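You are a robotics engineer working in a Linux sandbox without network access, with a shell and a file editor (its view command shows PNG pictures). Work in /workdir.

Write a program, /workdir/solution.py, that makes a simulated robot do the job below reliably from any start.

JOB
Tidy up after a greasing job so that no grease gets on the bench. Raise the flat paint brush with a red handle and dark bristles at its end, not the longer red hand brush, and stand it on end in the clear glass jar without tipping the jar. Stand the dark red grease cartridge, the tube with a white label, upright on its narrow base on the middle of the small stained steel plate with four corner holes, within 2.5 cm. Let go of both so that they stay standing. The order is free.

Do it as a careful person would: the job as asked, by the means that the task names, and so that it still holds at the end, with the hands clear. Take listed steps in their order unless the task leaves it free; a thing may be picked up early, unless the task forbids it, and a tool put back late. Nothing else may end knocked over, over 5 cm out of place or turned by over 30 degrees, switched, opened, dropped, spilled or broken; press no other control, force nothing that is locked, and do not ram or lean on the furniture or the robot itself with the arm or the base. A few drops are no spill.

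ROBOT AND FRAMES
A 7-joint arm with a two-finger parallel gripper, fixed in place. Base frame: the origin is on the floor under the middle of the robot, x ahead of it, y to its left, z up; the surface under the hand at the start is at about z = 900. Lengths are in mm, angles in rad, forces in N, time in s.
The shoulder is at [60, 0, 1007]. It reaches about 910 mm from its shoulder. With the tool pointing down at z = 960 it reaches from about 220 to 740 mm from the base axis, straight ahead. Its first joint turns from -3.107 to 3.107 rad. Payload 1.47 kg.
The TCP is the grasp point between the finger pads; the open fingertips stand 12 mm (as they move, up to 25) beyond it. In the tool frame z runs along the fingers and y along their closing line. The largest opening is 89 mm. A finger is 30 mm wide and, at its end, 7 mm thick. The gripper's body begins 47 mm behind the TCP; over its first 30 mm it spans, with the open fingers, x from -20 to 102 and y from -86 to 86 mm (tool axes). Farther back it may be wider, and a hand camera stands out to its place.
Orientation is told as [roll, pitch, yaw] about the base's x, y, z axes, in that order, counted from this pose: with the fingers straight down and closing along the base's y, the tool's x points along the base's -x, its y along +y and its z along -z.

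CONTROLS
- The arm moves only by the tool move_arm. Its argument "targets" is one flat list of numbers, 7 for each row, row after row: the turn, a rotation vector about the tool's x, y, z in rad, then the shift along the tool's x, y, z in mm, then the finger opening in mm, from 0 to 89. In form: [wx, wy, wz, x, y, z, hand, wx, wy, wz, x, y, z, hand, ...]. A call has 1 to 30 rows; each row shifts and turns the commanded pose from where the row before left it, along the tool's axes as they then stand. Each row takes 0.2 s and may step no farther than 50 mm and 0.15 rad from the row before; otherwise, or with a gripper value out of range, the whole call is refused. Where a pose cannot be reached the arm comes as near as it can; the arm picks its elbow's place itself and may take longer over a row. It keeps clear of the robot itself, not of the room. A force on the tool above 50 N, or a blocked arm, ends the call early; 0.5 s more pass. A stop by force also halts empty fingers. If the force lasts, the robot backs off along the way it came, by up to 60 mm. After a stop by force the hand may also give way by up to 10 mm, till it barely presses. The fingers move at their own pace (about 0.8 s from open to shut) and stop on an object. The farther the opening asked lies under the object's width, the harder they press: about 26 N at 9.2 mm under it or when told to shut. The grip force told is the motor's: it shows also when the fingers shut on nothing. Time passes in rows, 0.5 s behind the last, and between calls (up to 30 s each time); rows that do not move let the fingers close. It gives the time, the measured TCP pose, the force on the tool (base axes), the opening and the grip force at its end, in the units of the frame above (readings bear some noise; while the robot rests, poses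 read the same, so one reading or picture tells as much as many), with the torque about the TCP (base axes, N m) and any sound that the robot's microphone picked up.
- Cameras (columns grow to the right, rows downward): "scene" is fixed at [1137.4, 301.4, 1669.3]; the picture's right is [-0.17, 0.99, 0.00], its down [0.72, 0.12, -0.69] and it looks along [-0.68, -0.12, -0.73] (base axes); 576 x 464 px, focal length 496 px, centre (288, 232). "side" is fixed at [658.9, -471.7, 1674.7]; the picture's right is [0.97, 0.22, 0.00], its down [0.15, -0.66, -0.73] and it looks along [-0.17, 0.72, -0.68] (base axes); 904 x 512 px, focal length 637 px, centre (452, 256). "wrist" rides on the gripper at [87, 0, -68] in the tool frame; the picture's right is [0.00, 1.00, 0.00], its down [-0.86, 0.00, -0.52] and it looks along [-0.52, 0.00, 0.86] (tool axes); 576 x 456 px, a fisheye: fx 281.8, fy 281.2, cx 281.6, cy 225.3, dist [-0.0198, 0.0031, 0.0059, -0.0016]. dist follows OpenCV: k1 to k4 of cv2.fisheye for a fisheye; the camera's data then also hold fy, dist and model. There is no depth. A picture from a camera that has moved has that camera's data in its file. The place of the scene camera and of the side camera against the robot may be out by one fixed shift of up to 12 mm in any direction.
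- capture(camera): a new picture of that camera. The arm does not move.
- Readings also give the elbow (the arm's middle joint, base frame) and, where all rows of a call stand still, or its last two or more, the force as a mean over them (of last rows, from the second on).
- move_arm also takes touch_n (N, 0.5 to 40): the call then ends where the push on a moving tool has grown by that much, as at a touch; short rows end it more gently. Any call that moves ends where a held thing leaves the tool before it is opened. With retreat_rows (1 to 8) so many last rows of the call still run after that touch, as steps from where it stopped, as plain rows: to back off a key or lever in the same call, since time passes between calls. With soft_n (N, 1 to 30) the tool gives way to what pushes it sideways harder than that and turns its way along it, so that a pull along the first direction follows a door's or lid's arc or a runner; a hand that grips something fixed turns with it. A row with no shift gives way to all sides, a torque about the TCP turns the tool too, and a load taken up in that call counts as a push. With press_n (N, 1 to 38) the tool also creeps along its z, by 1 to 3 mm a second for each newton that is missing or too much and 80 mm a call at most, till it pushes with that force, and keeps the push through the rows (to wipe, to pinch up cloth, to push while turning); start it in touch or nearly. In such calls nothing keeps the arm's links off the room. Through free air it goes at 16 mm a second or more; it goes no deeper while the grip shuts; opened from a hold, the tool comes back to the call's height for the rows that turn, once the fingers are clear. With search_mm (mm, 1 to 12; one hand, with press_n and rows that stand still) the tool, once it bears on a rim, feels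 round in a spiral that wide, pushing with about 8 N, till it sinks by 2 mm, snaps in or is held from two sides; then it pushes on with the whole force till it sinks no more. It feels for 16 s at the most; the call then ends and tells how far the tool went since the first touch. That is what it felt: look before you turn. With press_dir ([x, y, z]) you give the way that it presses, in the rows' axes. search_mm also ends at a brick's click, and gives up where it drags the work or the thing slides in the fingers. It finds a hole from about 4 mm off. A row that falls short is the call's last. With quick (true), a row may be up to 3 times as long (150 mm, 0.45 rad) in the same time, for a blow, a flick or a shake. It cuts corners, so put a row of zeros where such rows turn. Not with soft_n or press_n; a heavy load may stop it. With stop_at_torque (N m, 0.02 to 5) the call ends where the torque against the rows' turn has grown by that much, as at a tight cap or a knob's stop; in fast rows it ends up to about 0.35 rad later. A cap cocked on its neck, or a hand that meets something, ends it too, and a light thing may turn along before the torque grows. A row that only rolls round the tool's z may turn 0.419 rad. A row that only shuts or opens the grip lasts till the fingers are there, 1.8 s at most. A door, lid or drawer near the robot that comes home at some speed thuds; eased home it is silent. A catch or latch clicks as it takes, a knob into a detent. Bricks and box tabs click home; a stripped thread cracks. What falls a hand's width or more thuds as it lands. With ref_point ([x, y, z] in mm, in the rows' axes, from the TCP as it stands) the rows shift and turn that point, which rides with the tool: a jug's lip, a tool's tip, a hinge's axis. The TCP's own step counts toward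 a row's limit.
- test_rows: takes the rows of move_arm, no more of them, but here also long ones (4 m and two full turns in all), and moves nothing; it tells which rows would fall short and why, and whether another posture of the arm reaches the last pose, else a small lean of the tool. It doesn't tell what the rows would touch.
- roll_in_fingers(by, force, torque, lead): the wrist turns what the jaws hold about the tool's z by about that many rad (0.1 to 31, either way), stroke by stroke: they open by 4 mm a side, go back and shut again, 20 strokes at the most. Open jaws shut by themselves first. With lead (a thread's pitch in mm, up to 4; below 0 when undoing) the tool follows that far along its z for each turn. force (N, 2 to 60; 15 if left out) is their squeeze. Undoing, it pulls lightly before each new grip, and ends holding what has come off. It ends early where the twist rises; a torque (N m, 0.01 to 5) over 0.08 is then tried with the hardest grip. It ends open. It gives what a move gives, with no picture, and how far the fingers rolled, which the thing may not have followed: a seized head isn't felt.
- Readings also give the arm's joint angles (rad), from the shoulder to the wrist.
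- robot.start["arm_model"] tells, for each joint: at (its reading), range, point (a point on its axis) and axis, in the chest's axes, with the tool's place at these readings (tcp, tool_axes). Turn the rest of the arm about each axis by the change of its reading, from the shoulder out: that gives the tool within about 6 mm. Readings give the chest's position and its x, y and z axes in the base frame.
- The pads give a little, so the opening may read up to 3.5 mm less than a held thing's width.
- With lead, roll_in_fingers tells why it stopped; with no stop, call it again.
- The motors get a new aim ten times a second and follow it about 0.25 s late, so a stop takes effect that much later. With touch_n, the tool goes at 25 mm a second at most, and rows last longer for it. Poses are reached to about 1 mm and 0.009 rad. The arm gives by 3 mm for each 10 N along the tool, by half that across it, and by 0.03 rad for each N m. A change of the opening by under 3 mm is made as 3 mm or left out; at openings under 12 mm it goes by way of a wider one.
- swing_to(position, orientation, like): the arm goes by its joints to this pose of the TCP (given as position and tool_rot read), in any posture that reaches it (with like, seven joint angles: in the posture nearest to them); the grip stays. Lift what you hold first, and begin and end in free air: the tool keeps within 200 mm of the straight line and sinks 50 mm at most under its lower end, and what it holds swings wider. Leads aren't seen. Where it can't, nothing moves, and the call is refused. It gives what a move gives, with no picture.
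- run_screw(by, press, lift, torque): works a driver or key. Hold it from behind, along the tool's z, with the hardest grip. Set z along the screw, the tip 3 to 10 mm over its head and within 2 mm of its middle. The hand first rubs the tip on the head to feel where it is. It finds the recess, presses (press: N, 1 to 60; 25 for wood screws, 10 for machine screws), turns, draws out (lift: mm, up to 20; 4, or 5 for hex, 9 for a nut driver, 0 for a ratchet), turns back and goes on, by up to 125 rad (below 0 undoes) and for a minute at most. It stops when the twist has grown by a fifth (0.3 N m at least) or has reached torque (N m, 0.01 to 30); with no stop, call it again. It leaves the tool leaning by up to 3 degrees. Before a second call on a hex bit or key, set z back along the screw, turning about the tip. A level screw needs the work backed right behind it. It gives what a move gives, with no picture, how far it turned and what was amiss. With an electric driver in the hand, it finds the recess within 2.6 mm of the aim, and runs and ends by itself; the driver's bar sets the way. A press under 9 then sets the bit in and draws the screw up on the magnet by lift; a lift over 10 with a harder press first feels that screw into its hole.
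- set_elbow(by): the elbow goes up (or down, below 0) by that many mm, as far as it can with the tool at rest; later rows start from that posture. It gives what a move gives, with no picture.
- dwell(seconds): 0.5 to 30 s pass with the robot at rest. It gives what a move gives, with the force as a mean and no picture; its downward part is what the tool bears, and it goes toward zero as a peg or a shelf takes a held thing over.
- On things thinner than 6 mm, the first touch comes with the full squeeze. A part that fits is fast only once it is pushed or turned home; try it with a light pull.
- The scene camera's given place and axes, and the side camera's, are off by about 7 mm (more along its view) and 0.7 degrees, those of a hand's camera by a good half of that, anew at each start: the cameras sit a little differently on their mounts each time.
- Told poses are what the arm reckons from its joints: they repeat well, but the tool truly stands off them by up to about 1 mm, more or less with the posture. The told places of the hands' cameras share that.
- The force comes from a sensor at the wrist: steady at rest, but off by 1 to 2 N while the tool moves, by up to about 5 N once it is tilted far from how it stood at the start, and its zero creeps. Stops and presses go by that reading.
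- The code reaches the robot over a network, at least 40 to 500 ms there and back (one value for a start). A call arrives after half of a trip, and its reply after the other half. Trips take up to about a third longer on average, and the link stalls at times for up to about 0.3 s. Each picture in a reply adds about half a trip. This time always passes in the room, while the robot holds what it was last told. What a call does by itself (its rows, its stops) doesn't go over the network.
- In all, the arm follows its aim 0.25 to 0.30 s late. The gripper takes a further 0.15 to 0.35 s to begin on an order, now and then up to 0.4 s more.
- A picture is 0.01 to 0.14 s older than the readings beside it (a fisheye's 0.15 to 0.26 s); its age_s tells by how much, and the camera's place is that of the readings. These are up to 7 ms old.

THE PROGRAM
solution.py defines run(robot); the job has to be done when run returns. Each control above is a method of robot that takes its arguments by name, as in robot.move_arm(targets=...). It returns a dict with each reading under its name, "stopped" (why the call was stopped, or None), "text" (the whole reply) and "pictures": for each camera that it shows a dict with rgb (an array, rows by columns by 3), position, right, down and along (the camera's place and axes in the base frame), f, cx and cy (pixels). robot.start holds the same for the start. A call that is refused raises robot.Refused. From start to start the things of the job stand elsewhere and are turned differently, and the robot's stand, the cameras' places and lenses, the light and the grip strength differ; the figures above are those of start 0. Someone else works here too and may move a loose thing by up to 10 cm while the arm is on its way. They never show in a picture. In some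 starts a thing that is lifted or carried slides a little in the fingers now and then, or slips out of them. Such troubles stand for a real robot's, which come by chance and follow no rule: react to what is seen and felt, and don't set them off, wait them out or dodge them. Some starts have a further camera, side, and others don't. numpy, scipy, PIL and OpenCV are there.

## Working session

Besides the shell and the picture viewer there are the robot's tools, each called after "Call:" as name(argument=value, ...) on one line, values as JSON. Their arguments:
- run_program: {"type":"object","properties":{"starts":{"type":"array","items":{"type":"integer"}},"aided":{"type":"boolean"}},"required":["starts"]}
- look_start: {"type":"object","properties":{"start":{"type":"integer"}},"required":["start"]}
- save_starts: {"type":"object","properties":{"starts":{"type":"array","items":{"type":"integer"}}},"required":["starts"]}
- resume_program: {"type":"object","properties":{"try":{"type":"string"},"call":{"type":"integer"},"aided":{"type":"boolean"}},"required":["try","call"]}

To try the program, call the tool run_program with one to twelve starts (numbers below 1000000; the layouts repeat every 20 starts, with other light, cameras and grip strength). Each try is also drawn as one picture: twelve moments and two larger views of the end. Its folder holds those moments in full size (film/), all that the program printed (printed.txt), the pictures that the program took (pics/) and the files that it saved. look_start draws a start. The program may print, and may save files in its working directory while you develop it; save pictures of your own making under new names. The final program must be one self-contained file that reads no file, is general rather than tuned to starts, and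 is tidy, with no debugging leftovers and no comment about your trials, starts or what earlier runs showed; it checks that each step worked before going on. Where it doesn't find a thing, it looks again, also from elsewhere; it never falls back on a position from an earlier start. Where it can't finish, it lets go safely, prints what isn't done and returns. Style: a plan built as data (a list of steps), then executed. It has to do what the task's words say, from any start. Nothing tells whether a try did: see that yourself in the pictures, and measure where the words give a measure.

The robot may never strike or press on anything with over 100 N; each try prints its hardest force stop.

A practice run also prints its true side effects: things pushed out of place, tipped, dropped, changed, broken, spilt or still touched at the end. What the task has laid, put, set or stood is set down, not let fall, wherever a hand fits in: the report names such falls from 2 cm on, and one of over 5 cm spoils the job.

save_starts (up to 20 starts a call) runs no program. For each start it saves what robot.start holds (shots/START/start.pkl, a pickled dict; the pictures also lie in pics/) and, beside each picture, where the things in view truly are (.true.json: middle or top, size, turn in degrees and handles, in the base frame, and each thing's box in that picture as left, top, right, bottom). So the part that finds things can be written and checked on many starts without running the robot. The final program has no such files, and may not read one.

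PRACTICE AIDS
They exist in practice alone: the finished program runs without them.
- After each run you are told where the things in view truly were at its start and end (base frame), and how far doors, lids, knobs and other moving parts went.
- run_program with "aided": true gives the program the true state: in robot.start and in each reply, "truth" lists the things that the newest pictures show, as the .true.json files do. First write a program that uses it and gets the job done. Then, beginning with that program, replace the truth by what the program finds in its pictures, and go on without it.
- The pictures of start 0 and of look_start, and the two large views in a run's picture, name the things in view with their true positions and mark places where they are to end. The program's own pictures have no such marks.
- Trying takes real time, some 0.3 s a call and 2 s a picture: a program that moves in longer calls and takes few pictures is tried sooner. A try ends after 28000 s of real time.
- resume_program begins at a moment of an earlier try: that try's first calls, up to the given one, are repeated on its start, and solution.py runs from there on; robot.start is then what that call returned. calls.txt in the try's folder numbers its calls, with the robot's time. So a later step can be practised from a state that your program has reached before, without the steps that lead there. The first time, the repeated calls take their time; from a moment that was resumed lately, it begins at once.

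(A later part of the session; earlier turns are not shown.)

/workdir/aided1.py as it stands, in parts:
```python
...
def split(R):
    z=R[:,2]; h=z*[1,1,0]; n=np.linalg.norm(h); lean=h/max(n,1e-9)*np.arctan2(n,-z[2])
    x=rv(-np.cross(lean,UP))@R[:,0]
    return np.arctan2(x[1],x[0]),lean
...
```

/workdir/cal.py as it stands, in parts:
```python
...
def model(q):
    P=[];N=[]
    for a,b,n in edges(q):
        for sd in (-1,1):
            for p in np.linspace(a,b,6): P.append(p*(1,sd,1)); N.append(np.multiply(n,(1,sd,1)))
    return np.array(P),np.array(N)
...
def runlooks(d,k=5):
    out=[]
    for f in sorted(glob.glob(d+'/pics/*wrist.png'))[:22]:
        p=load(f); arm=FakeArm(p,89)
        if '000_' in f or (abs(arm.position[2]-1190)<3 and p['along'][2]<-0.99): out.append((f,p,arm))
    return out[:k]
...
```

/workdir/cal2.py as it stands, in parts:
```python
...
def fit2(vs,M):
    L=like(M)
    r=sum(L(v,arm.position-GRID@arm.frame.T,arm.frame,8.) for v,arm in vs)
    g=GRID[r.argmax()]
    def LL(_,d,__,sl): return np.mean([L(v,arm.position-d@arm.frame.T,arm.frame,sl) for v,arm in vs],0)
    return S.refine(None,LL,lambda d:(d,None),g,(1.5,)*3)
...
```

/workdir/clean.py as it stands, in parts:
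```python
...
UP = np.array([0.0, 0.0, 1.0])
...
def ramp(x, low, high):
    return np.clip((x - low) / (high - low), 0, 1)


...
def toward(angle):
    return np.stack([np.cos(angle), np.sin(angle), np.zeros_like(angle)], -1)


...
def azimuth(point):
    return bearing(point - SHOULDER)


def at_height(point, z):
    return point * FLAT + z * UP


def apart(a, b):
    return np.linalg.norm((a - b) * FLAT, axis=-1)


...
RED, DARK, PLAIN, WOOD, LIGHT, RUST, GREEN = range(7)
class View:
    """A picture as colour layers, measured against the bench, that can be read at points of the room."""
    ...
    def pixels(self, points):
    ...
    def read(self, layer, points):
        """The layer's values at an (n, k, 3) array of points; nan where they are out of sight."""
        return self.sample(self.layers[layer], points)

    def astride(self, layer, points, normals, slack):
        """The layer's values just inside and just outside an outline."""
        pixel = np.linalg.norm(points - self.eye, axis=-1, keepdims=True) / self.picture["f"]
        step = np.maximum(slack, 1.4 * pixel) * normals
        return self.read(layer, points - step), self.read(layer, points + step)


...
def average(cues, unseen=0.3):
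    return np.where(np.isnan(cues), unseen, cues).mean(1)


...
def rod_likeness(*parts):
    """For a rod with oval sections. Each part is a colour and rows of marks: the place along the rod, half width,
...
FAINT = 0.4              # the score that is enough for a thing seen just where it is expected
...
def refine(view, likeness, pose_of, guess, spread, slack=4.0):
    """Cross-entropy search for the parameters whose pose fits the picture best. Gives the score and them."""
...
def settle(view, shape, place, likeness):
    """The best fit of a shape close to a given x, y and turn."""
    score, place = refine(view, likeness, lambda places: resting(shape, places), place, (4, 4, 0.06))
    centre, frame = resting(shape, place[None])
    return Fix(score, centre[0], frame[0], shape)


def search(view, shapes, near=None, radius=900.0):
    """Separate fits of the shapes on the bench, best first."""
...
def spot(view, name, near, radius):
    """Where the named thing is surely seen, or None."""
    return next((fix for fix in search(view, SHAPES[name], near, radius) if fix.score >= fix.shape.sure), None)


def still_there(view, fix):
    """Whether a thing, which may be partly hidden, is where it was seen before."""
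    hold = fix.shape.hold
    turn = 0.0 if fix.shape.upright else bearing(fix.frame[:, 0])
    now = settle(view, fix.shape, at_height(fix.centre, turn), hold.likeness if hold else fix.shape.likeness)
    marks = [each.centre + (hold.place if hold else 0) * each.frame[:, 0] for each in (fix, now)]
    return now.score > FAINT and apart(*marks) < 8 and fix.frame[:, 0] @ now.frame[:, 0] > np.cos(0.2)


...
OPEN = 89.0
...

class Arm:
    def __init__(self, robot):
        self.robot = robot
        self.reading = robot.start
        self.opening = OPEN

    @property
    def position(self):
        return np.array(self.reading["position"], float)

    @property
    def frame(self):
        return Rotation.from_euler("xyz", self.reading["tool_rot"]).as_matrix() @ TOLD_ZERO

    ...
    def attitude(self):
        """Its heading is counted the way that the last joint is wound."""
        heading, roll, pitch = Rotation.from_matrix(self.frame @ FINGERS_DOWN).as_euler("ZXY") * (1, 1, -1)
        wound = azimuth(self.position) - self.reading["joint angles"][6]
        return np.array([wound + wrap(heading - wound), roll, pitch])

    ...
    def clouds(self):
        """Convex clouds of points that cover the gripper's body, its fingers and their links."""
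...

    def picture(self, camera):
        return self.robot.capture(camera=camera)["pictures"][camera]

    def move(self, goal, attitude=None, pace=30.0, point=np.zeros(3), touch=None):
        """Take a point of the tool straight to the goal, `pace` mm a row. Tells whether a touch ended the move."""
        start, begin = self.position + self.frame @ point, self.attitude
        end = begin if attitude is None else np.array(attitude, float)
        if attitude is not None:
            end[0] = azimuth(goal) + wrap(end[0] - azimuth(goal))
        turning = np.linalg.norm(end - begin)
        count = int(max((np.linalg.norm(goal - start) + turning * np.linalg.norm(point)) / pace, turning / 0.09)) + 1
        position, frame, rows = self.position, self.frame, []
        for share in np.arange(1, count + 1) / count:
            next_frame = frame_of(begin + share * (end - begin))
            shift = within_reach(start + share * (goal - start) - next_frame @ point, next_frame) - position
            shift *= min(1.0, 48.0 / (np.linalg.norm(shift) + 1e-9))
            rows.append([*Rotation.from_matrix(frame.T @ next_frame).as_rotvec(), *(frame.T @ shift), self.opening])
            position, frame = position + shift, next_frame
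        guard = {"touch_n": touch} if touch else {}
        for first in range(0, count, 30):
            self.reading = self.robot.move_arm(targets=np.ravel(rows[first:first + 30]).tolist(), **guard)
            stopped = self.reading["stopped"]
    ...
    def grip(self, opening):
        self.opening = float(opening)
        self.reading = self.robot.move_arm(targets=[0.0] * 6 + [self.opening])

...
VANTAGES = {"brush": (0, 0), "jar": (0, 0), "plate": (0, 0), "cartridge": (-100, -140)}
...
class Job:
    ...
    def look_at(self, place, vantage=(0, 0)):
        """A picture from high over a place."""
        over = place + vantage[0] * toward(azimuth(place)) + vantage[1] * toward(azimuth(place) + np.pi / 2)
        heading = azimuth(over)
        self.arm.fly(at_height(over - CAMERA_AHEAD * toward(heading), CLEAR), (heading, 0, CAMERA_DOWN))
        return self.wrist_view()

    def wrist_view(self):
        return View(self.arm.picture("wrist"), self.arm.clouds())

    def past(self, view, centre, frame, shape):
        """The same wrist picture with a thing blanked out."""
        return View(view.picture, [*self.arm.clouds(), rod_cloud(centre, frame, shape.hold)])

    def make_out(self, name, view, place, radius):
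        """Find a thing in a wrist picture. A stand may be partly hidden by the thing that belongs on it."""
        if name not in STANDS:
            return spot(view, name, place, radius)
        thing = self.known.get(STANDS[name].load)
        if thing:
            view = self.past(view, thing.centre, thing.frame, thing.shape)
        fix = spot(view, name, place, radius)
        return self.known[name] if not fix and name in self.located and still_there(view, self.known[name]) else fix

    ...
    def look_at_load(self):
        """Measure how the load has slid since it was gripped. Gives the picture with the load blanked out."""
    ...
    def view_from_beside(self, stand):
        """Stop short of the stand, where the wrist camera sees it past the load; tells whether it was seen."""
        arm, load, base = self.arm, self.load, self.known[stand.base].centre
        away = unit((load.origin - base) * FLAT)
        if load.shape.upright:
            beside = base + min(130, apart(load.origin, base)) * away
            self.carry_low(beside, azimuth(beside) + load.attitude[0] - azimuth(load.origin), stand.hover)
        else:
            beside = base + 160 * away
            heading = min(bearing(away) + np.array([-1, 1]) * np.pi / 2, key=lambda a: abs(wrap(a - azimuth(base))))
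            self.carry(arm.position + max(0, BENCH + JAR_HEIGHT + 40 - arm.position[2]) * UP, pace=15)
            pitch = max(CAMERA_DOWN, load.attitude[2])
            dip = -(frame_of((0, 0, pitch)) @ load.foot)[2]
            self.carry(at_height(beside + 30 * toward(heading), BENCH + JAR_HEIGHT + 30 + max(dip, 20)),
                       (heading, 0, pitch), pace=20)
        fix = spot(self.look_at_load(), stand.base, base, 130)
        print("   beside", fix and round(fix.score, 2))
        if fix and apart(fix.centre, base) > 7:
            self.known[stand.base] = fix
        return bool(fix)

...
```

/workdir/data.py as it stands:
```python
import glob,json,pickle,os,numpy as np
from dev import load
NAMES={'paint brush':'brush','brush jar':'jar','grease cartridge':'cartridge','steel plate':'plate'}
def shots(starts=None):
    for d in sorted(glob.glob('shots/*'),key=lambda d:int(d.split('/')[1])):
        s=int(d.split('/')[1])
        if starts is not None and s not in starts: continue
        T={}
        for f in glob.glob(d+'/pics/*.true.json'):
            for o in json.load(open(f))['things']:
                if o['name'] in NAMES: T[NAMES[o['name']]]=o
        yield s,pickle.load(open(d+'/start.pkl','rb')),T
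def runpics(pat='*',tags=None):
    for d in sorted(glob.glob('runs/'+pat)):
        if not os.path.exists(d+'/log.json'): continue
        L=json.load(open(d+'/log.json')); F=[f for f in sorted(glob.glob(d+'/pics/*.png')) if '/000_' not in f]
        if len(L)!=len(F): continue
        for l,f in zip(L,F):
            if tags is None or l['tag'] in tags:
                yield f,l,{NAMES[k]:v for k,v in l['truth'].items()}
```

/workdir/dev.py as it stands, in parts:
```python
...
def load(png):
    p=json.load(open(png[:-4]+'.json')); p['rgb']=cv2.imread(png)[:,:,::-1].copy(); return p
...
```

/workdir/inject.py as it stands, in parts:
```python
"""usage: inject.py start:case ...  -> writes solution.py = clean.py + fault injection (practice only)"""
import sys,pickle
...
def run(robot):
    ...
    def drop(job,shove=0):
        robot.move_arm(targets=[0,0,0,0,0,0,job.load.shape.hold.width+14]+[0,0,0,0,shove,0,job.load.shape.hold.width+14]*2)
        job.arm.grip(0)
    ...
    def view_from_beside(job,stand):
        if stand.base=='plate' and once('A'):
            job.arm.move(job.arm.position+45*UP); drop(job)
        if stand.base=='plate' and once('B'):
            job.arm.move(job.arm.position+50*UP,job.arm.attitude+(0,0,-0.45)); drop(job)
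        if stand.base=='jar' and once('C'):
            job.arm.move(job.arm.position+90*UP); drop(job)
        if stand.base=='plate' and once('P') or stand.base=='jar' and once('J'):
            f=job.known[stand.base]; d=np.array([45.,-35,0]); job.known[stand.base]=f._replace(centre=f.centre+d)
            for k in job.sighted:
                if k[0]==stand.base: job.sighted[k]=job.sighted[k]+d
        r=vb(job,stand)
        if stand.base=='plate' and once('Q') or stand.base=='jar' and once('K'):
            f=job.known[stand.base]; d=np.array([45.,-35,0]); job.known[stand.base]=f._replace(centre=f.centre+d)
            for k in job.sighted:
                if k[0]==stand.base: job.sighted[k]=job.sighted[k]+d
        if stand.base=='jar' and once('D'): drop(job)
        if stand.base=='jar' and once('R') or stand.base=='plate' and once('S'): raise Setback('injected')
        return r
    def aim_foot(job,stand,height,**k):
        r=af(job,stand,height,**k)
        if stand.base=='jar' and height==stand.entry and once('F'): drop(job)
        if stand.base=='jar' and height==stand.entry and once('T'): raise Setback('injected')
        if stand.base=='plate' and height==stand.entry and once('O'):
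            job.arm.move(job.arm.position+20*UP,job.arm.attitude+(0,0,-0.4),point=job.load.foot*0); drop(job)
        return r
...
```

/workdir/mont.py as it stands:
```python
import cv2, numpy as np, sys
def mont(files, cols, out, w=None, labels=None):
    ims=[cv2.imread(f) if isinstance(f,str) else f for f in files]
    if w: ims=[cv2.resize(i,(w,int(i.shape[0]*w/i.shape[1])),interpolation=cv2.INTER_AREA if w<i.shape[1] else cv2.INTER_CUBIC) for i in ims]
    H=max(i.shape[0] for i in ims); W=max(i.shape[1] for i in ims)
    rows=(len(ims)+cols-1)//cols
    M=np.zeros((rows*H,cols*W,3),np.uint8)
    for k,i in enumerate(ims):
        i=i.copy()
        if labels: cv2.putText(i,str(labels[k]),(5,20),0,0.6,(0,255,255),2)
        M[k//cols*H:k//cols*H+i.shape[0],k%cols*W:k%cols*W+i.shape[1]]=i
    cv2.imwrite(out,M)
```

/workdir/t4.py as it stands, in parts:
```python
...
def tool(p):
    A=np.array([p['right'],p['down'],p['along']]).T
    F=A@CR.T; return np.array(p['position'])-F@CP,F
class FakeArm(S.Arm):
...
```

```bash
cd /workdir && cat > cal3.py <<'E'
from cal2 import *
M=model(np.array([.1,.1,.6,0,-.15,-.7]))
TR={s:T for s,st,T in shots(range(20))}
rows={}
for d in sorted(glob.glob('runs/01[0-3]*')):
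    s=int(d.split('start')[1]); L=runlooks(d,7)
    sc,e=fit2([(S.View(L[0][1]),L[0][2])],M)
    sc3,e3=fit2([(S.View(p),a) for f,p,a in L[:3]],M)
    line=f"{s} {sc:.2f} {e.round(1)} d3 {np.linalg.norm(e-e3):.1f}"
    for name,shape in (('cartridge',S.STANDING_CARTRIDGE),('plate',S.PLATE),('jar',S.JAR),('brush',S.LYING_BRUSH)):
        c=np.array(TR[s%20][name]['centre']); yaw=np.radians(TR[s%20][name]['yaw'])
        want=c+(S.VANTAGES[name][0]*S.toward(S.azimuth(c))+S.VANTAGES[name][1]*S.toward(S.azimuth(c)+np.pi/2))
        cand=L[1:3] if name in('cartridge','plate') else L[3:]
        if not cand: continue
        f,p,arm=min(cand,key=lambda l:S.apart(np.array(l[1]['position']),want))
        if S.apart(np.array(p['position']),want)>60: continue
        r=[]
        for k in (0,1):
            q=dict(p,position=np.array(p['position'])+k*arm.frame@e)
            fx=S.settle(S.View(q,arm.clouds()),shape,S.at_height(c,0 if shape.upright else yaw),shape.likeness)
            r+=[fx.score,S.apart(fx.centre,c)]
        if max(r[0],r[2])>.5: rows.setdefault(name,[]).append(r); line+=f" | {name[:2]} {r[1]:.0f}>{r[3]:.0f}"
    print(line)
for n,r in rows.items(): r=np.array(r); print(n,len(r),'mean',r.mean(0).round(2),'min',r.min(0).round(2),'max',r.max(0).round(2))
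E
time python3 cal3.py
```

```text
41 0.90 [-0.6 -0.7  0.4] d3 0.3 | ca 1>1 | pl 7>6 | ja 3>2 | br 5>5
42 0.91 [0.6 0.9 0.3] d3 0.2 | ca 2>1 | pl 5>4 | ja 4>4 | br 3>1
43 0.91 [-0.3  0.7  4.7] d3 0.2 | ca 5>1 | pl 4>3 | ja 1>3 | br 3>2
44 0.86 [-1.7 -3.4 -3.6] d3 0.5 | ca 6>0 | pl 7>2 | ja 4>3 | br 2>3
45 0.95 [-0.3 -1.5 -5.1] d3 0.2 | ca 5>2 | pl 8>5
48 0.92 [ 1.1 -0.7 -2.6] d3 0.4 | ca 6>4 | pl 3>3 | ja 4>3 | br 2>2
49 0.92 [-2.2  0.1  3.2] d3 0.2 | ca 2>4 | pl 5>6 | ja 5>5 | br 3>3
50 0.91 [-1.3  1.8 -5.1] d3 1.7 | ca 3>0 | pl 5>1 | ja 5>2 | br 6>3
51 0.93 [ 1.7 -2.4 -2.3] d3 0.1 | ca 5>2 | pl 3>1 | ja 4>2 | br 4>4
52 0.87 [0.  2.8 3.5] d3 0.2 | ca 7>2 | pl 5>4 | ja 2>2 | br 4>2
65 0.89 [ 0.3 -0.9 -6.4] d3 0.3 | ca 4>2 | pl 3>2 | ja 1>3 | br 2>2
67 0.94 [ 3.8 -0.9 -6.2] d3 0.3 | ca 4>2 | pl 4>4 | ja 2>2 | br 1>1
53 0.91 [-2.1 -0.3  3.4] d3 0.1 | ca 3>1 | pl 2>3 | ja 1>2 | br 2>3
54 0.99 [-0.9  5.5 -0.8] d3 0.4 | ca 5>1 | pl 7>2 | ja 8>2 | br 8>3
55 0.86 [ 1.3 -1.  -5.7] d3 0.5 | ca 7>3 | pl 6>4 | ja 6>4 | br 4>3
56 0.92 [ 5.  -0.7 -0.3] d3 0.1 | ca 6>1 | pl 4>0 | ja 5>2 | br 5>2
57 0.87 [-0.8 -0.5  3.2] d3 0.2 | ca 2>2 | pl 1>2 | ja 3>3 | br 3>4
58 0.86 [ 3.  -1.8 -2.6] d3 0.7 | ca 4>3 | pl 5>6 | ja 2>2 | br 3>5
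59 0.93 [ 5.4 -0.9 -2.1] d3 0.0 | ca 5>1 | pl 3>2 | ja 0>3 | br 1>4
20 0.91 [ 0.7 -0.  -7.6] d3 0.4 | ca 5>1 | pl 5>2
21 0.80 [-11.4   0.3  10.5] d3 0.2 | ca 12>2 | pl 7>4 | ja 5>3
22 0.91 [1.5 1.3 1.8] d3 0.2 | ca 1>1 | pl 4>3 | ja 4>1 | br 2>1
23 0.86 [ 2.7  5.1 -2.6] d3 0.4 | ca 6>2 | pl 6>2 | ja 8>2 | br 8>3
24 0.98 [ 3.3 -5.6 -1.2] d3 0.5 | ja 3>3
25 0.91 [ 2.6  5.6 -7.2] d3 0.2 | ca 1>1 | pl 6>0
cartridge 24 mean [0.77 4.39 0.8  1.76] min [0.68 1.05 0.76 0.15] max [ 0.88 12.01  0.87  3.85]
plate 24 mean [0.78 4.7  0.78 2.94] min [0.68 1.35 0.7  0.23] max [0.85 7.6  0.83 6.46]
jar 22 mean [0.93 3.59 0.95 2.77] min [0.8  0.43 0.8  1.07] max [0.99 7.76 0.99 4.69]
brush 20 mean [0.81 3.65 0.8  2.68] min [0.68 0.57 0.7  0.94] max [0.92 8.24 0.85 4.84]
real	0m28.154s
user	0m25.907s
sys	0m2.585s
```

```bash
cd /workdir && python3 - <<'E'
s=open('clean.py').read()
def rep(a,b):
    global s
    assert s.count(a)==1,(s.count(a),a)
    s=s.replace(a,b)
rep('''class Arm:
    def __init__(self, robot):
        self.robot = robot
        self.reading = robot.start
        self.opening = OPEN
''','''# The edges of a fully open finger that the wrist camera sees against the room: their ends and the way out across them.
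FINGER_EDGES = [((12, 44.5, 11.6), (-12, 44.5, 11.6), (0, -0.7, 0.7)), ((-15, 45, 8), (-15, 45, -20), (-0.7, -0.7, 0)),
                ((15, 47.4, 12), (15, 51.4, 12), (0.7, 0, 0.7)), ((15, 52.3, 10), (15, 53.7, -20), (0, 1, 0))]
FINGER_OUTLINE = np.array([np.multiply((point, out), (1, side, 1)) for *ends, out in FINGER_EDGES
                           for point in np.linspace(*ends, 6) for side in (-1, 1)])


def fingers_likeness(view, centre, frame, slack):
    """The fingers are darker than what lies behind them."""
    points, normals = np.moveaxis(FINGER_OUTLINE @ frame.T, 1, 0)
    inner, outer = view.astride(LIGHT, centre[:, None] + points, normals, slack / 4)
    return average(ramp(outer - inner, 0.02, 0.5), unseen=0)


class Arm:
    def __init__(self, robot):
        self.robot = robot
        self.reading = robot.start
        self.opening = OPEN
        self.mount_score, self.mount_error = FAINT, np.zeros(3)
        self.calibrate(robot.start["pictures"]["wrist"])
''')
rep('''    def picture(self, camera):
        return self.robot.capture(camera=camera)["pictures"][camera]
''','''    def picture(self, camera):
        return self.robot.capture(camera=camera)["pictures"][camera]

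    def calibrate(self, picture):
        """Learn from the open fingers in a wrist picture how far the camera sits off its told place."""
        def pose_of(errors):
            return self.position - errors @ self.frame.T, self.frame

        view, errors = View(picture), np.array(list(product(np.arange(-20, 21, 2), repeat=3)))
        guess = errors[fingers_likeness(view, *pose_of(errors), 8.0).argmax()]
        score, error = refine(view, fingers_likeness, pose_of, guess, (1.5, 1.5, 1.5))
        if score > self.mount_score:
            self.mount_score, self.mount_error = score, error

    def wrist_view(self):
        """A picture of the wrist camera, from its true place and with the hand blanked out."""
        picture = self.picture("wrist")
        if self.mount_score < 0.7 and self.reading["finger_gap"] > OPEN - 1:
            self.calibrate(picture)
        return View({**picture, "position": picture["position"] + self.frame @ self.mount_error}, self.clouds())
''')
rep('''    def wrist_view(self):
        return View(self.arm.picture("wrist"), self.arm.clouds())

''','')
s=s.replace("return self.wrist_view()","return self.arm.wrist_view()").replace("self.wrist_view()","arm.wrist_view()")
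rep("apart(*marks) < 8","apart(*marks) < 10")
open('clean.py','w').write(s); open('solution.py','w').write(s)
E
grep -n "wrist_view" solution.py; cat > t8.py <<'E'
import solution as S, numpy as np, cv2, time
from data import shots
from mont import mont
class R: pass
out=[]
for s,st,T in shots():
    r=R(); r.start=st; t=time.time(); a=S.Arm(r); out.append((a.mount_score,s,a,st,time.time()-t))
out.sort(key=lambda o:o[0]); print([(o[1],round(o[0],2)) for o in out],out[0][4])
ims=[]
for sc,s,a,st,_ in out[:6]:
    p=st['pictures']['wrist']; v=S.View({**p,'position':p['position']+a.frame@a.mount_error})
    im=cv2.resize(np.clip(255*(p['rgb'][:,:,::-1]/255.)**0.6,0,255).astype(np.uint8),None,fx=2,fy=2,interpolation=cv2.INTER_CUBIC)
    for u in (v.pixels(a.position+S.FINGER_OUTLINE[:,0]@a.frame.T)+.5)*2: cv2.circle(im,tuple(u.astype(int)),2,(0,255,0),-1)
    ims.append(im[480:850,180:960])
mont(ims,2,'view/a.png',700,labels=[f"{o[1]} {o[2].mount_error.round(1)}" for o in out[:6]])
E
python3 t8.py
```

```text
488:    def wrist_view(self):
641:        return self.arm.wrist_view()
766:            seen = spot(arm.wrist_view(), name, fix.centre, 130)
797:        return still_there(arm.wrist_view(), fix)
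831:        view = arm.wrist_view()
[(21, 0.79), (15, 0.8), (36, 0.82), (18, 0.83), (10, 0.84), (11, 0.84), (12, 0.85), (14, 0.85), (16, 0.85), (26, 0.86), (23, 0.86), (2, 0.87), (38, 0.87), (32, 0.87), (5, 0.88), (9, 0.88), (37, 0.88), (33, 0.89), (35, 0.9), (6, 0.9), (8, 0.9), (7, 0.9), (30, 0.9), (27, 0.9), (25, 0.9), (3, 0.91), (17, 0.91), (20, 0.91), (22, 0.91), (39, 0.92), (1, 0.92), (19, 0.92), (28, 0.93), (29, 0.94), (0, 0.94), (31, 0.94), (4, 0.94), (13, 0.95), (34, 0.96), (24, 0.98)] 0.1457076072692871
```

View /workdir/view/a.png

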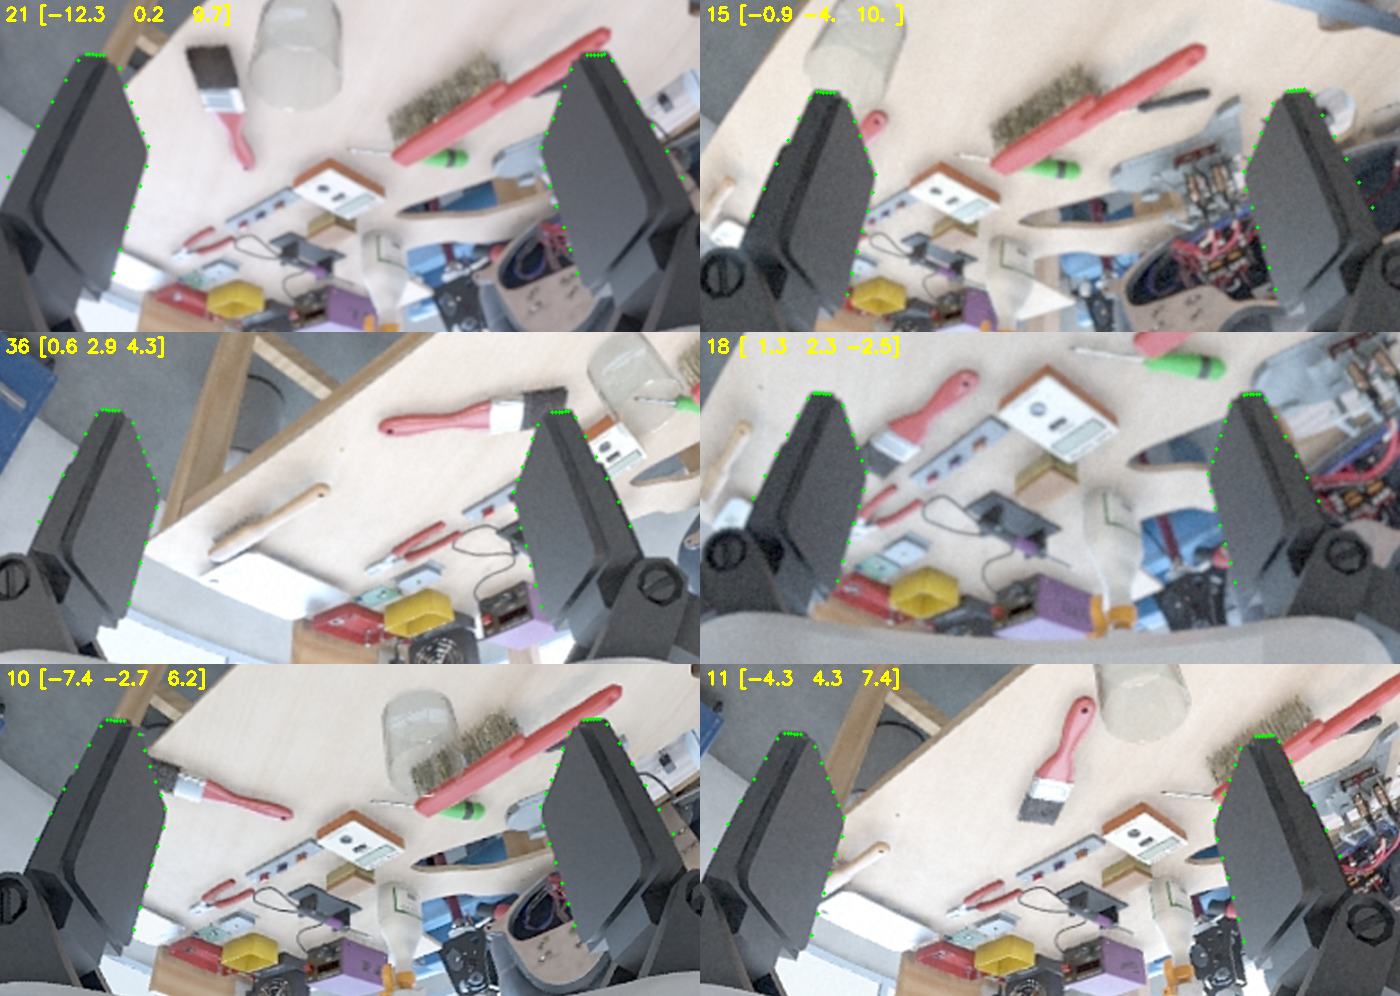

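```bash
cd /workdir && cat > t9.py <<'E'
from t4 import *
import cv2,pickle,glob
from mont import mont
class R: pass
def err(s):
    r=R(); r.start=pickle.load(open(f'shots/{s}/start.pkl','rb')); return S.Arm(r).mount_error
def view(f,e,gap=89):
    p=load(f); a=FakeArm(p,gap); return S.View({**p,'position':p['position']+a.frame@e},a.clouds()),a
if __name__=='__main__':
    e=err(21); d='runs/013_start21/pics/'
    v,a=view(d+'068_wrist.png',e)
    f=S.spot(v,'brush',np.array([686,117,908.]),130); print(f.score,f.centre,[S.rod_likeness(part)(v,f.centre[None],f.frame[None],2.).round(2) for part in (S.HANDLE,S.FERRULE,S.BRISTLES)])
    ims=[cv2.cvtColor((np.nan_to_num(v.layers[S.RED])*255).astype(np.uint8),cv2.COLOR_GRAY2BGR)]
    for n in ('066','116','164'):
        v,a=view(d+n+'_wrist.png',e); f=S.search(v,[S.JAR],np.array([543,211,945.]),130)[0]; print(n,f.score,f.centre)
    ims.append(v.picture['rgb'][:,:,::-1])
    F=sorted(glob.glob('runs/013_start22/pics/*wrist.png'))
    print([(f[-13:-10],tool(load(f))[0].round().tolist()) for f in F[9:24]])
    mont(ims,2,'view/a.png',576)
E
python3 t9.py
```

```text
0.7809761762619019 [685.35496259 116.19523708 908.5       ] [array([0.78], dtype=float32), array([0.77], dtype=float32), array([0.8], dtype=float32)]
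066 0.9822323322296143 [542.50421801 213.83345265 945.        ]
116 0.9930089712142944 [544.36620654 213.33780311 945.        ]
164 0.9933056235313416 [542.33733216 212.41210692 945.        ]
[('039', [337.0, 351.0, 1190.0]), ('042', [411.0, 163.0, 1189.0]), ('044', [623.0, 97.0, 1189.0]), ('048', [684.0, 97.0, 1023.0]), ('053', [686.0, 97.0, 925.0]), ('056', [686.0, 98.0, 925.0]), ('064', [410.0, 163.0, 1189.0]), ('067', [616.0, 102.0, 1191.0]), ('070', [683.0, 98.0, 1022.0]), ('075', [686.0, 99.0, 925.0]), ('077', [686.0, 99.0, 925.0]), ('082', [654.0, 137.0, 1109.0]), ('085', [490.0, 127.0, 1159.0]), ('092', [655.0, 137.0, 1106.0]), ('104', [453.0, 132.0, 1189.0])]
```

View /workdir/view/a.png

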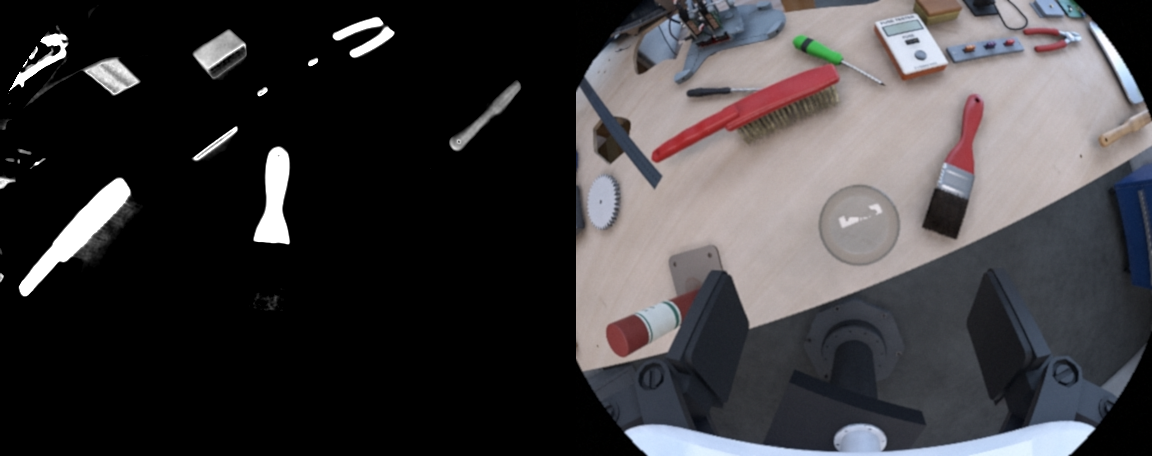

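```bash
cd /workdir && cat > t10.py <<'E'
from t9 import *
e=err(22); d='runs/013_start22/pics/'
F=sorted(glob.glob(d+'*wrist.png')); ims=[];lab=[]
for f in F:
    n=int(f[-13:-10]); P,Fr=tool(load(f))
    if n>=60 and 1095<P[2]<1170 or n==64:
        v,a=view(f,e,25); x=S.search(v,[S.JAR],np.array([450,180,945.]),130)
        print(n,P.round(),[(round(k.score,2),k.centre.round()) for k in x[:2]])
        im=v.picture['rgb'][:,:,::-1].copy()
        for z in (900,990):
            for u in v.pixels(np.array([450,180,z])+42*S.toward(np.arange(16)*np.pi/8)): cv2.circle(im,tuple(u.astype(int)),1,(0,255,0),-1)
        ims.append(im); lab.append(n)
mont(ims[:6],3,'view/a.png',500,labels=lab)
E
python3 t10.py
```

```text
64 [ 410.  163. 1189.] [(0.77, array([449., 180., 945.])), (0.28, array([425., 151., 945.]))]
82 [ 654.  137. 1109.] [(0.46, array([451., 182., 945.])), (0.23, array([441., 186., 945.]))]
85 [ 490.  127. 1159.] []
92 [ 655.  137. 1106.] [(0.46, array([451., 182., 945.])), (0.29, array([460., 181., 945.]))]
143 [ 608.  155. 1109.] [(0.5, array([451., 182., 945.])), (0.41, array([446., 184., 945.]))]
145 [ 447.  161. 1162.] []
148 [ 447.  162. 1096.] []
154 [ 608.  156. 1107.] [(0.5, array([451., 181., 945.])), (0.28, array([444., 185., 945.]))]
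184 [ 607.  154. 1109.] [(0.5, array([451., 181., 945.])), (0.25, array([441., 185., 945.]))]
186 [ 448.  161. 1163.] []
190 [ 447.  163. 1097.] []
```

View /workdir/view/a.png

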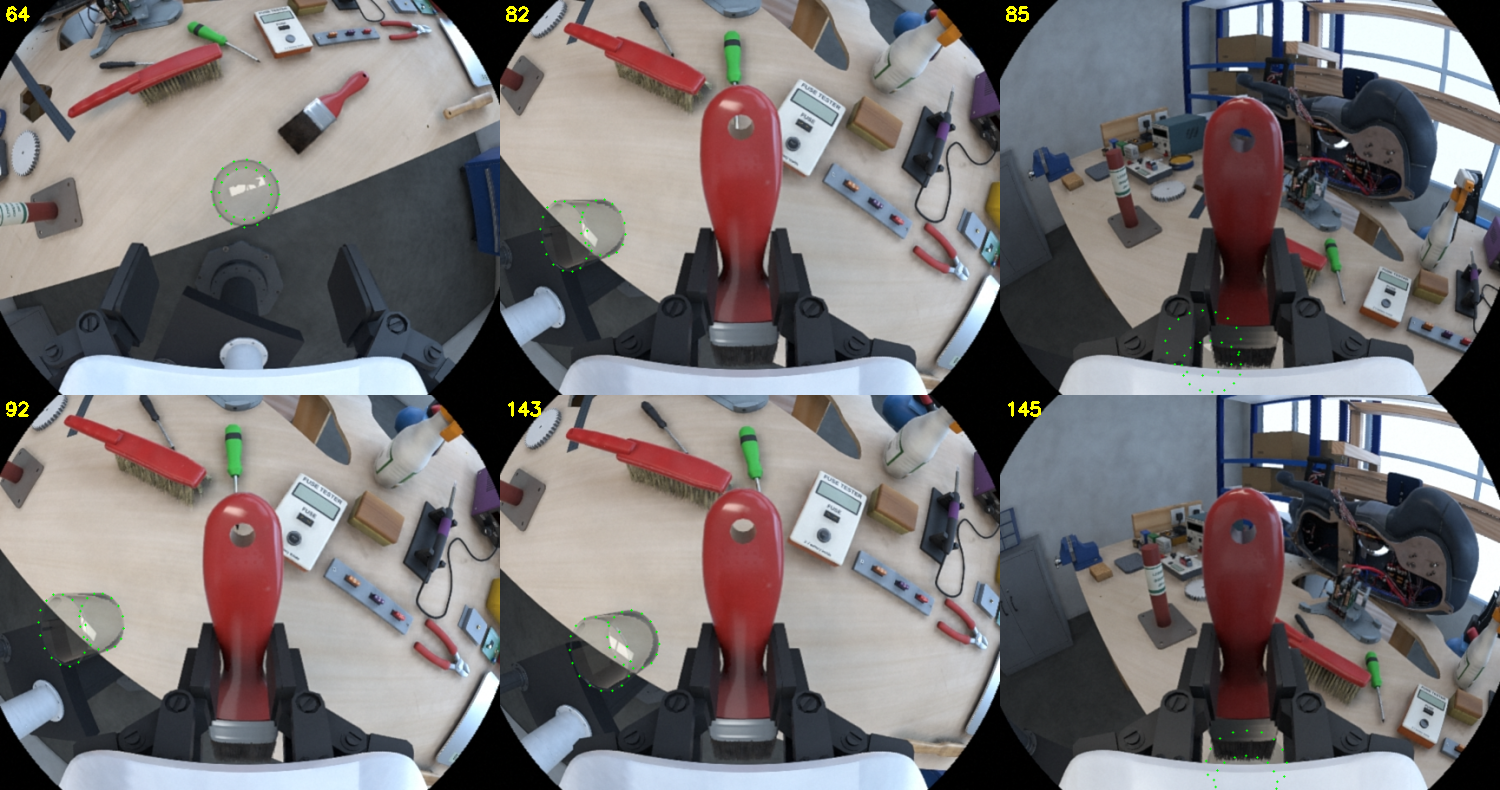

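```bash
cd /workdir && python3 - <<'E'
s=open('clean.py').read()
def rep(a,b):
    global s
    assert s.count(a)==1,(s.count(a),a)
    s=s.replace(a,b)
rep("        if thing:\n            view = self.past(","        if thing and not self.load:\n            view = self.past(")
rep("fix = spot(self.look_at_load(), stand.base, base, 130)","fix = self.make_out(stand.base, self.look_at_load(), base, 130)")
open('clean.py','w').write(s)
s=open('inject.py').read()
s=s.replace("job.arm.move(job.arm.position+50*UP,job.arm.attitude+(0,0,-0.45)); drop(job)","job.arm.move(job.arm.position+20*UP); job.arm.move(job.arm.position-45*UP,job.arm.attitude+(0,0,1.0)); drop(job); job.arm.grip(89);job.arm.grip(0)")
s=s.replace("job.arm.move(job.arm.position+20*UP,job.arm.attitude+(0,0,-0.4),point=job.load.foot*0); drop(job)","job.arm.move(job.arm.position-40*UP-60*toward(job.arm.attitude[0]),job.arm.attitude+(0,0,0.9)); drop(job)")
open('inject.py','w').write(s)
E
python3 inject.py 21:BD 27:OF 29:BT 37:OC
```

```text
(no output)
```

Call:
run_program(starts=[21,27,29,37], aided=true)

```text
start 21: the program ran to its end; ended at 466 s after 241 calls; force stops 0; side effects: none; picture: runs/014_start21/film.png
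truly, at the start (base frame, mm): paint brush middle [683.0, 115.0, 908.0], turned -176.0 degrees; brush jar middle [543.0, 211.0, 945.0], turned -10.0 degrees; grease cartridge middle [254.0, 465.0, 995.0], turned 160.0 degrees; steel plate middle [346.0, 388.0, 902.0], turned 37.0 degrees
truly, at the end (base frame, mm): paint brush middle [542.0, 237.0, 1014.0], turned -90.0 degrees; brush jar middle [542.0, 212.0, 945.0], turned -10.0 degrees; grease cartridge middle [348.0, 390.0, 1000.0], turned 48.0 degrees; steel plate middle [346.0, 388.0, 902.0], turned 37.0 degrees
truly, parts that move: servo horn turns from -70 (shut) to 70 (open) degrees: 22 at the start, 22 to 22 on the way, 22 at the end; sweep key slides from 0 (shut) to 2 (open) mm: -0 at the start, -0 to -0 on the way, -0 at the end; servo dial turns from 0 (shut) to 120 (open) degrees: 0 at the start, 0 to 0 on the way, 0 at the end; servo tester switch slides from 0 (shut) to 10 (open) mm: 0 at the start, 0 to 0 on the way, 0 at the end; test key slides from 0 (shut) to 2 (open) mm: -0 at the start, -0 to -0 on the way, -0 at the end; flux remover bottle trigger turns from 0 (shut) to 20 (open) degrees: -0 at the start, -0 to -0 on the way, -0 at the end
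CASE BD
the cartridge is at [251. 465. 995.] (match 0.79)
the plate is at [347. 391. 905.] (match 0.79)
   L0.65 0,0,0.00setback: the cartridge slipped out
the cartridge is at [262. 500. 920.] (match 0.92)
the plate is at [346. 392. 905.] (match 0.79)
   L0.64 0,0,0.00setback: stopped in row 5: the held thing left the tool; the commanded pose is now the measured one
the cartridge is at [261. 497. 920.] (match 0.89)
the plate is at [347. 391. 905.] (match 0.78)
   L0.64 0,0,0.00setback: the cartridge does not sit in the fingers
the cartridge is at [245. 468. 920.] (match 0.84)
the plate is at [347. 392. 905.] (match 0.79)
   L0.62 0,0,0.00   L0.48 1,-1,-0.47   beside 0.78
   L0.52 -1,-3,-0.46   L0.52 -1,-3,-0.51   L0.52 -0,-2,-0.50   foot True 5.6 elbow 1267.0
setback: the cartridge has fallen over
the cartridge is at [358. 374. 920.] (match 0.91)
the plate is at [347. 392. 905.] (match 0.79)
   L0.59 0,0,0.00   L0.67 4,1,0.13   beside 0.71
   L0.66 1,2,0.19   L0.66 1,2,0.19   L0.65 4,1,0.19   foot True 14.5 elbow 1295.0
the cartridge stands 27 mm from the middle of the plate (0.88 0.89)
setback: the cartridge is off the middle of the plate
the cartridge is at [318. 402. 995.] (match 0.87)
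the plate is at [348. 390. 905.] (match 0.70)
   L0.68 0,0,0.00   L0.69 -0,-0,-0.01   beside 0.59
   L0.70 -0,-0,-0.00   L0.71 -0,-0,-0.01   foot True -0.2 elbow 1299.0
the cartridge stands 5 mm from the middle of the plate (0.88 0.76)
the jar is at [543. 214. 945.] (match 0.98)
the brush is at [686. 114. 908.] (match 0.77)
   L0.70 0,0,0.00   L0.68 1,-1,-0.02   beside 0.71
setback: the brush slipped out
the jar is at [542. 212. 945.] (match 1.00)
the brush is at [672. 190. 908.] (match 0.76)
   L0.70 0,0,0.00   L0.61 1,1,0.10   beside 0.59
   L0.63 1,1,0.10   L0.64 2,1,0.12   L0.62 2,1,0.12   foot True 6.9 elbow 1287.1
   in jar 0.89 14
the brush stands in the jar
the cartridge stands 3 mm from the middle of the plate (0.89 0.75)
   in jar 0.89 13
the brush stands in the jar
both stand as they should

start 27: the program ran to its end; ended at 238 s after 108 calls; force stops 0; side effects: none; picture: runs/014_start27/film.png
truly, at the start (base frame, mm): paint brush middle [741.0, -17.0, 908.0], turned 45.0 degrees; brush jar middle [501.0, 181.0, 945.0], turned 122.0 degrees; grease cartridge middle [351.0, 456.0, 995.0], turned 62.0 degrees; steel plate middle [380.0, 306.0, 902.0], turned 162.0 degrees; hand brush middle [578.0, 380.0, 939.0], turned -45.0 degrees
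truly, at the end (base frame, mm): paint brush middle [501.0, 205.0, 1014.0], turned -91.0 degrees; brush jar middle [501.0, 181.0, 945.0], turned 122.0 degrees; grease cartridge middle [375.0, 309.0, 1000.0], turned 167.0 degrees; steel plate middle [380.0, 306.0, 902.0], turned 162.0 degrees
truly, parts that move: servo horn turns from -70 (shut) to 70 (open) degrees: 22 at the start, 22 to 22 on the way, 22 at the end; sweep key slides from 0 (shut) to 2 (open) mm: -0 at the start, -0 to -0 on the way, -0 at the end; servo dial turns from 0 (shut) to 120 (open) degrees: 0 at the start, 0 to 0 on the way, 0 at the end; test key slides from 0 (shut) to 2 (open) mm: -0 at the start, -0 to -0 on the way, -0 at the end; flux remover bottle trigger turns from 0 (shut) to 20 (open) degrees: -0 at the start, -0 to -0 on the way, -0 at the end
CASE OF
the cartridge is at [352. 457. 995.] (match 0.87)
the plate is at [379. 308. 905.] (match 0.77)
   L0.65 0,0,0.00   L0.63 -13,2,-0.01   beside 0.67
setback: the cartridge does not sit in the fingers
the cartridge is at [359. 290. 920.] (match 0.94)
the plate is at [379. 308. 905.] (match 0.77)
   L0.65 0,0,0.00   L0.79 1,0,0.03   beside 0.94
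   L0.60 1,-1,0.03   L0.60 0,-1,0.03   L0.62 -0,-1,0.03   foot True 4.4 elbow 1295.0
the cartridge stands 8 mm from the middle of the plate (0.90 0.72)
the jar is at [501. 179. 945.] (match 0.96)
the brush is at [741. -17. 908.] (match 0.85)
   L0.63 0,0,0.00   L0.68 -1,-1,0.03   beside 0.78
   L0.67 -0,-1,0.04   L0.70 37,-1,0.03   L0.67 37,-2,0.02   foot True 12.7 elbow 1300.1
   in jar 0.88 14
the brush stands in the jar
the cartridge stands 9 mm from the middle of the plate (0.90 0.72)
   in jar 0.9 13
the brush stands in the jar
both stand as they should

start 29: the program ran to its end; ended at 312 s after 127 calls; force stops 0; side effects: none; picture: runs/014_start29/film.png
truly, at the start (base frame, mm): paint brush middle [732.0, 75.0, 908.0], turned -37.0 degrees; brush jar middle [559.0, 260.0, 945.0], turned 41.0 degrees; grease cartridge middle [130.0, 560.0, 995.0], turned 80.0 degrees; steel plate middle [293.0, 439.0, 902.0], turned -41.0 degrees
truly, at the end (base frame, mm): paint brush middle [556.0, 288.0, 1014.0], turned -85.0 degrees; brush jar middle [558.0, 265.0, 945.0], turned 40.0 degrees; grease cartridge middle [292.0, 441.0, 1000.0], turned 168.0 degrees; steel plate middle [293.0, 439.0, 902.0], turned -41.0 degrees; test key middle [735.0, 226.0, 930.0], slid to -0.0 (shut 0.0, open 2.0); hand brush middle [543.0, 416.0, 939.0], turned -45.0 degrees; fuse tester middle [757.0, 248.0, 916.0], turned -45.0 degrees; spare fuse middle [803.0, 159.0, 918.0], turned -45.0 degrees; spare fuse middle [834.0, 128.0, 918.0], turned -45.0 degrees; screwdriver middle [687.0, 336.0, 910.0], turned -100.0 degrees; spare fuse middle [866.0, 96.0, 918.0], turned -45.0 degrees
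truly, parts that move: servo horn turns from -70 (shut) to 70 (open) degrees: 22 at the start, 22 to 22 on the way, 22 at the end; sweep key slides from 0 (shut) to 2 (open) mm: -0 at the start, -0 to -0 on the way, -0 at the end; servo dial turns from 0 (shut) to 120 (open) degrees: 0 at the start, 0 to 0 on the way, 0 at the end; servo tester switch slides from 0 (shut) to 10 (open) mm: 0 at the start, 0 to 0 on the way, 0 at the end; output key slides from 0 (shut) to 2 (open) mm: -0 at the start, -0 to -0 on the way, -0 at the end; voltage dial turns from 0 (shut) to 120 (open) degrees: 0 at the start, 0 to 0 on the way, 0 at the end; supply switch slides from 0 (shut) to 10 (open) mm: -0 at the start, -0 to -0 on the way, -0 at the end; test key slides from 0 (shut) to 2 (open) mm: -0 at the start, -0 to -0 on the way, -0 at the end
CASE BT
the cartridge is at [129. 560. 995.] (match 0.81)
the plate is at [289. 442. 905.] (match 0.76)
   L0.67 0,0,0.00setback: the cartridge slipped out
the cartridge is at [134. 579. 920.] (match 0.91)
the plate is at [292. 439. 905.] (match 0.75)
   L0.62 0,0,0.00   L0.73 -0,-0,0.03   beside 0.82
   L0.64 -1,-1,0.03   L0.63 -1,-1,0.01   L0.62 -2,0,0.02   foot True 7.2 elbow 1273.8
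the cartridge stands 5 mm from the middle of the plate (0.87 0.63)
the jar is at [557. 262. 945.] (match 0.97)
the brush is at [731.  77. 908.] (match 0.81)
   L0.63 0,0,0.00   L0.70 0,0,-0.01   beside 0.95
   L0.68 2,-0,-0.03setback: injected
the jar is at [559. 262. 945.] (match 0.98)
the brush is at [730.  76. 908.] (match 0.82)
   L0.61 0,0,0.00   L0.69 1,-0,-0.03   beside 0.95
   L0.68 1,-0,-0.03   L0.67 0,1,-0.02   L0.67 1,0,-0.03   foot True 6.8 elbow 1268.1
   in jar 0.84 17
the brush stands in the jar
the cartridge stands 5 mm from the middle of the plate (0.87 0.64)
   in jar 0.84 16
the brush stands in the jar
both stand as they should

start 37: the program ran to its end; ended at 266 s after 134 calls; force stops 0; side effects: none; picture: runs/014_start37/film.png
truly, at the start (base frame, mm): paint brush middle [606.0, 86.0, 908.0], turned 113.0 degrees; brush jar middle [480.0, 217.0, 945.0], turned 27.0 degrees; grease cartridge middle [242.0, 388.0, 995.0], turned 154.0 degrees; steel plate middle [385.0, 313.0, 902.0], turned -116.0 degrees
truly, at the end (base frame, mm): paint brush middle [481.0, 244.0, 1014.0], turned -86.0 degrees; brush jar middle [481.0, 220.0, 945.0], turned 25.0 degrees; grease cartridge middle [381.0, 316.0, 1000.0], turned -139.0 degrees; steel plate middle [385.0, 313.0, 902.0], turned -116.0 degrees; test key middle [735.0, 226.0, 930.0], slid to -0.0 (shut 0.0, open 2.0); hand brush middle [543.0, 416.0, 939.0], turned -45.0 degrees
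truly, parts that move: servo horn turns from -70 (shut) to 70 (open) degrees: 22 at the start, 22 to 22 on the way, 22 at the end; sweep key slides from 0 (shut) to 2 (open) mm: -0 at the start, -0 to -0 on the way, -0 at the end; test key slides from 0 (shut) to 2 (open) mm: -0 at the start, -0 to -0 on the way, -0 at the end; flux remover bottle trigger turns from 0 (shut) to 20 (open) degrees: -0 at the start, -0 to -0 on the way, -0 at the end
CASE OC
the cartridge is at [242. 388. 995.] (match 0.80)
the plate is at [386. 314. 905.] (match 0.76)
   L0.65 0,0,0.00   L0.68 -0,0,-0.01   beside 0.93
setback: the cartridge does not sit in the fingers
the cartridge is at [366. 284. 920.] (match 0.94)
the plate is at [386. 314. 905.] (match 0.76)
   L0.60 0,0,0.00   L0.69 1,-1,0.03   beside 0.84
   L0.56 0,-2,-0.01   L0.52 3,-2,0.04   L0.61 1,-3,-0.02   foot True 5.5 elbow 1269.0
the cartridge stands 8 mm from the middle of the plate (0.87 0.62)
the jar is at [480. 219. 945.] (match 0.98)
the brush is at [608.  85. 908.] (match 0.77)
the brush is not between the fingers
   L0.67 0,0,0.00setback: the brush slipped out
the jar is at [483. 219. 945.] (match 0.97)
the brush is at [659.   0. 908.] (match 0.79)
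   L0.69 0,0,0.00   L0.70 0,-1,0.01   beside 0.77
   L0.67 1,-1,-0.02   L0.64 0,-0,-0.01   L0.66 1,-0,-0.01   foot True 7.0 elbow 1294.0
   in jar 0.88 12
the brush stands in the jar
the cartridge stands 8 mm from the middle of the plate (0.87 0.63)
   in jar 0.89 11
the brush stands in the jar
both stand as they should
```

```bash
cd /workdir && cat > t11.py <<'E'
from t9 import *
d='runs/014_start21/pics/'
F=sorted(glob.glob(d+'*wrist.png'))
L=[(f,)+tool(load(f)) for f in F]
print([(f[-13:-10],int(P[2]),round(float(np.arccos(-Fr[2,2])),2)) for f,P,Fr in L[:42]])
E
python3 t11.py
```

```text
[('000', 1258, 0.01), ('003', 1189, 0.54), ('005', 1189, 0.53), ('009', 1139, 0.0), ('013', 1053, 0.01), ('015', 1054, nan), ('035', 1189, 0.53), ('037', 1189, 0.54), ('042', 1019, nan), ('048', 924, nan), ('050', 924, nan), ('062', 1189, 0.54), ('064', 1189, 0.54), ('069', 1019, 0.01), ('074', 923, 0.01), ('077', 924, nan), ('083', 1091, 0.54), ('097', 1190, 0.54), ('099', 1189, 0.54), ('104', 1020, nan), ('109', 923, 0.01), ('111', 924, 0.01), ('117', 1091, 0.54), ('119', 1138, 1.77), ('123', 1042, 1.77), ('128', 1028, 1.78), ('136', 1189, 0.54), ('139', 1190, 0.54), ('142', 1191, 0.54), ('145', 1021, 0.01), ('150', 928, 0.01), ('152', 929, nan), ('156', 1094, 0.54), ('159', 1142, 1.44), ('162', 1048, 1.38), ('167', 1042, 1.37), ('175', 1189, 0.54), ('178', 1189, 0.54), ('180', 1190, 0.53), ('183', 1139, 0.01), ('187', 1054, nan), ('189', 1054, 0.01)]/workdir/t11.py:5: RuntimeWarning: invalid value encountered in arccos
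  print([(f[-13:-10],int(P[2]),round(float(np.arccos(-Fr[2,2])),2)) for f,P,Fr in L[:42]])
```

```bash
cd /workdir && python3 -c "
from mont import mont
d='runs/014_start21/pics/'
N=['050','077','083','111','117','119','128','152','156','159','167','175']
mont([d+n+'_wrist.png' for n in N],4,'view/a.png',380,labels=N)
"
```

```text
(no output)
```

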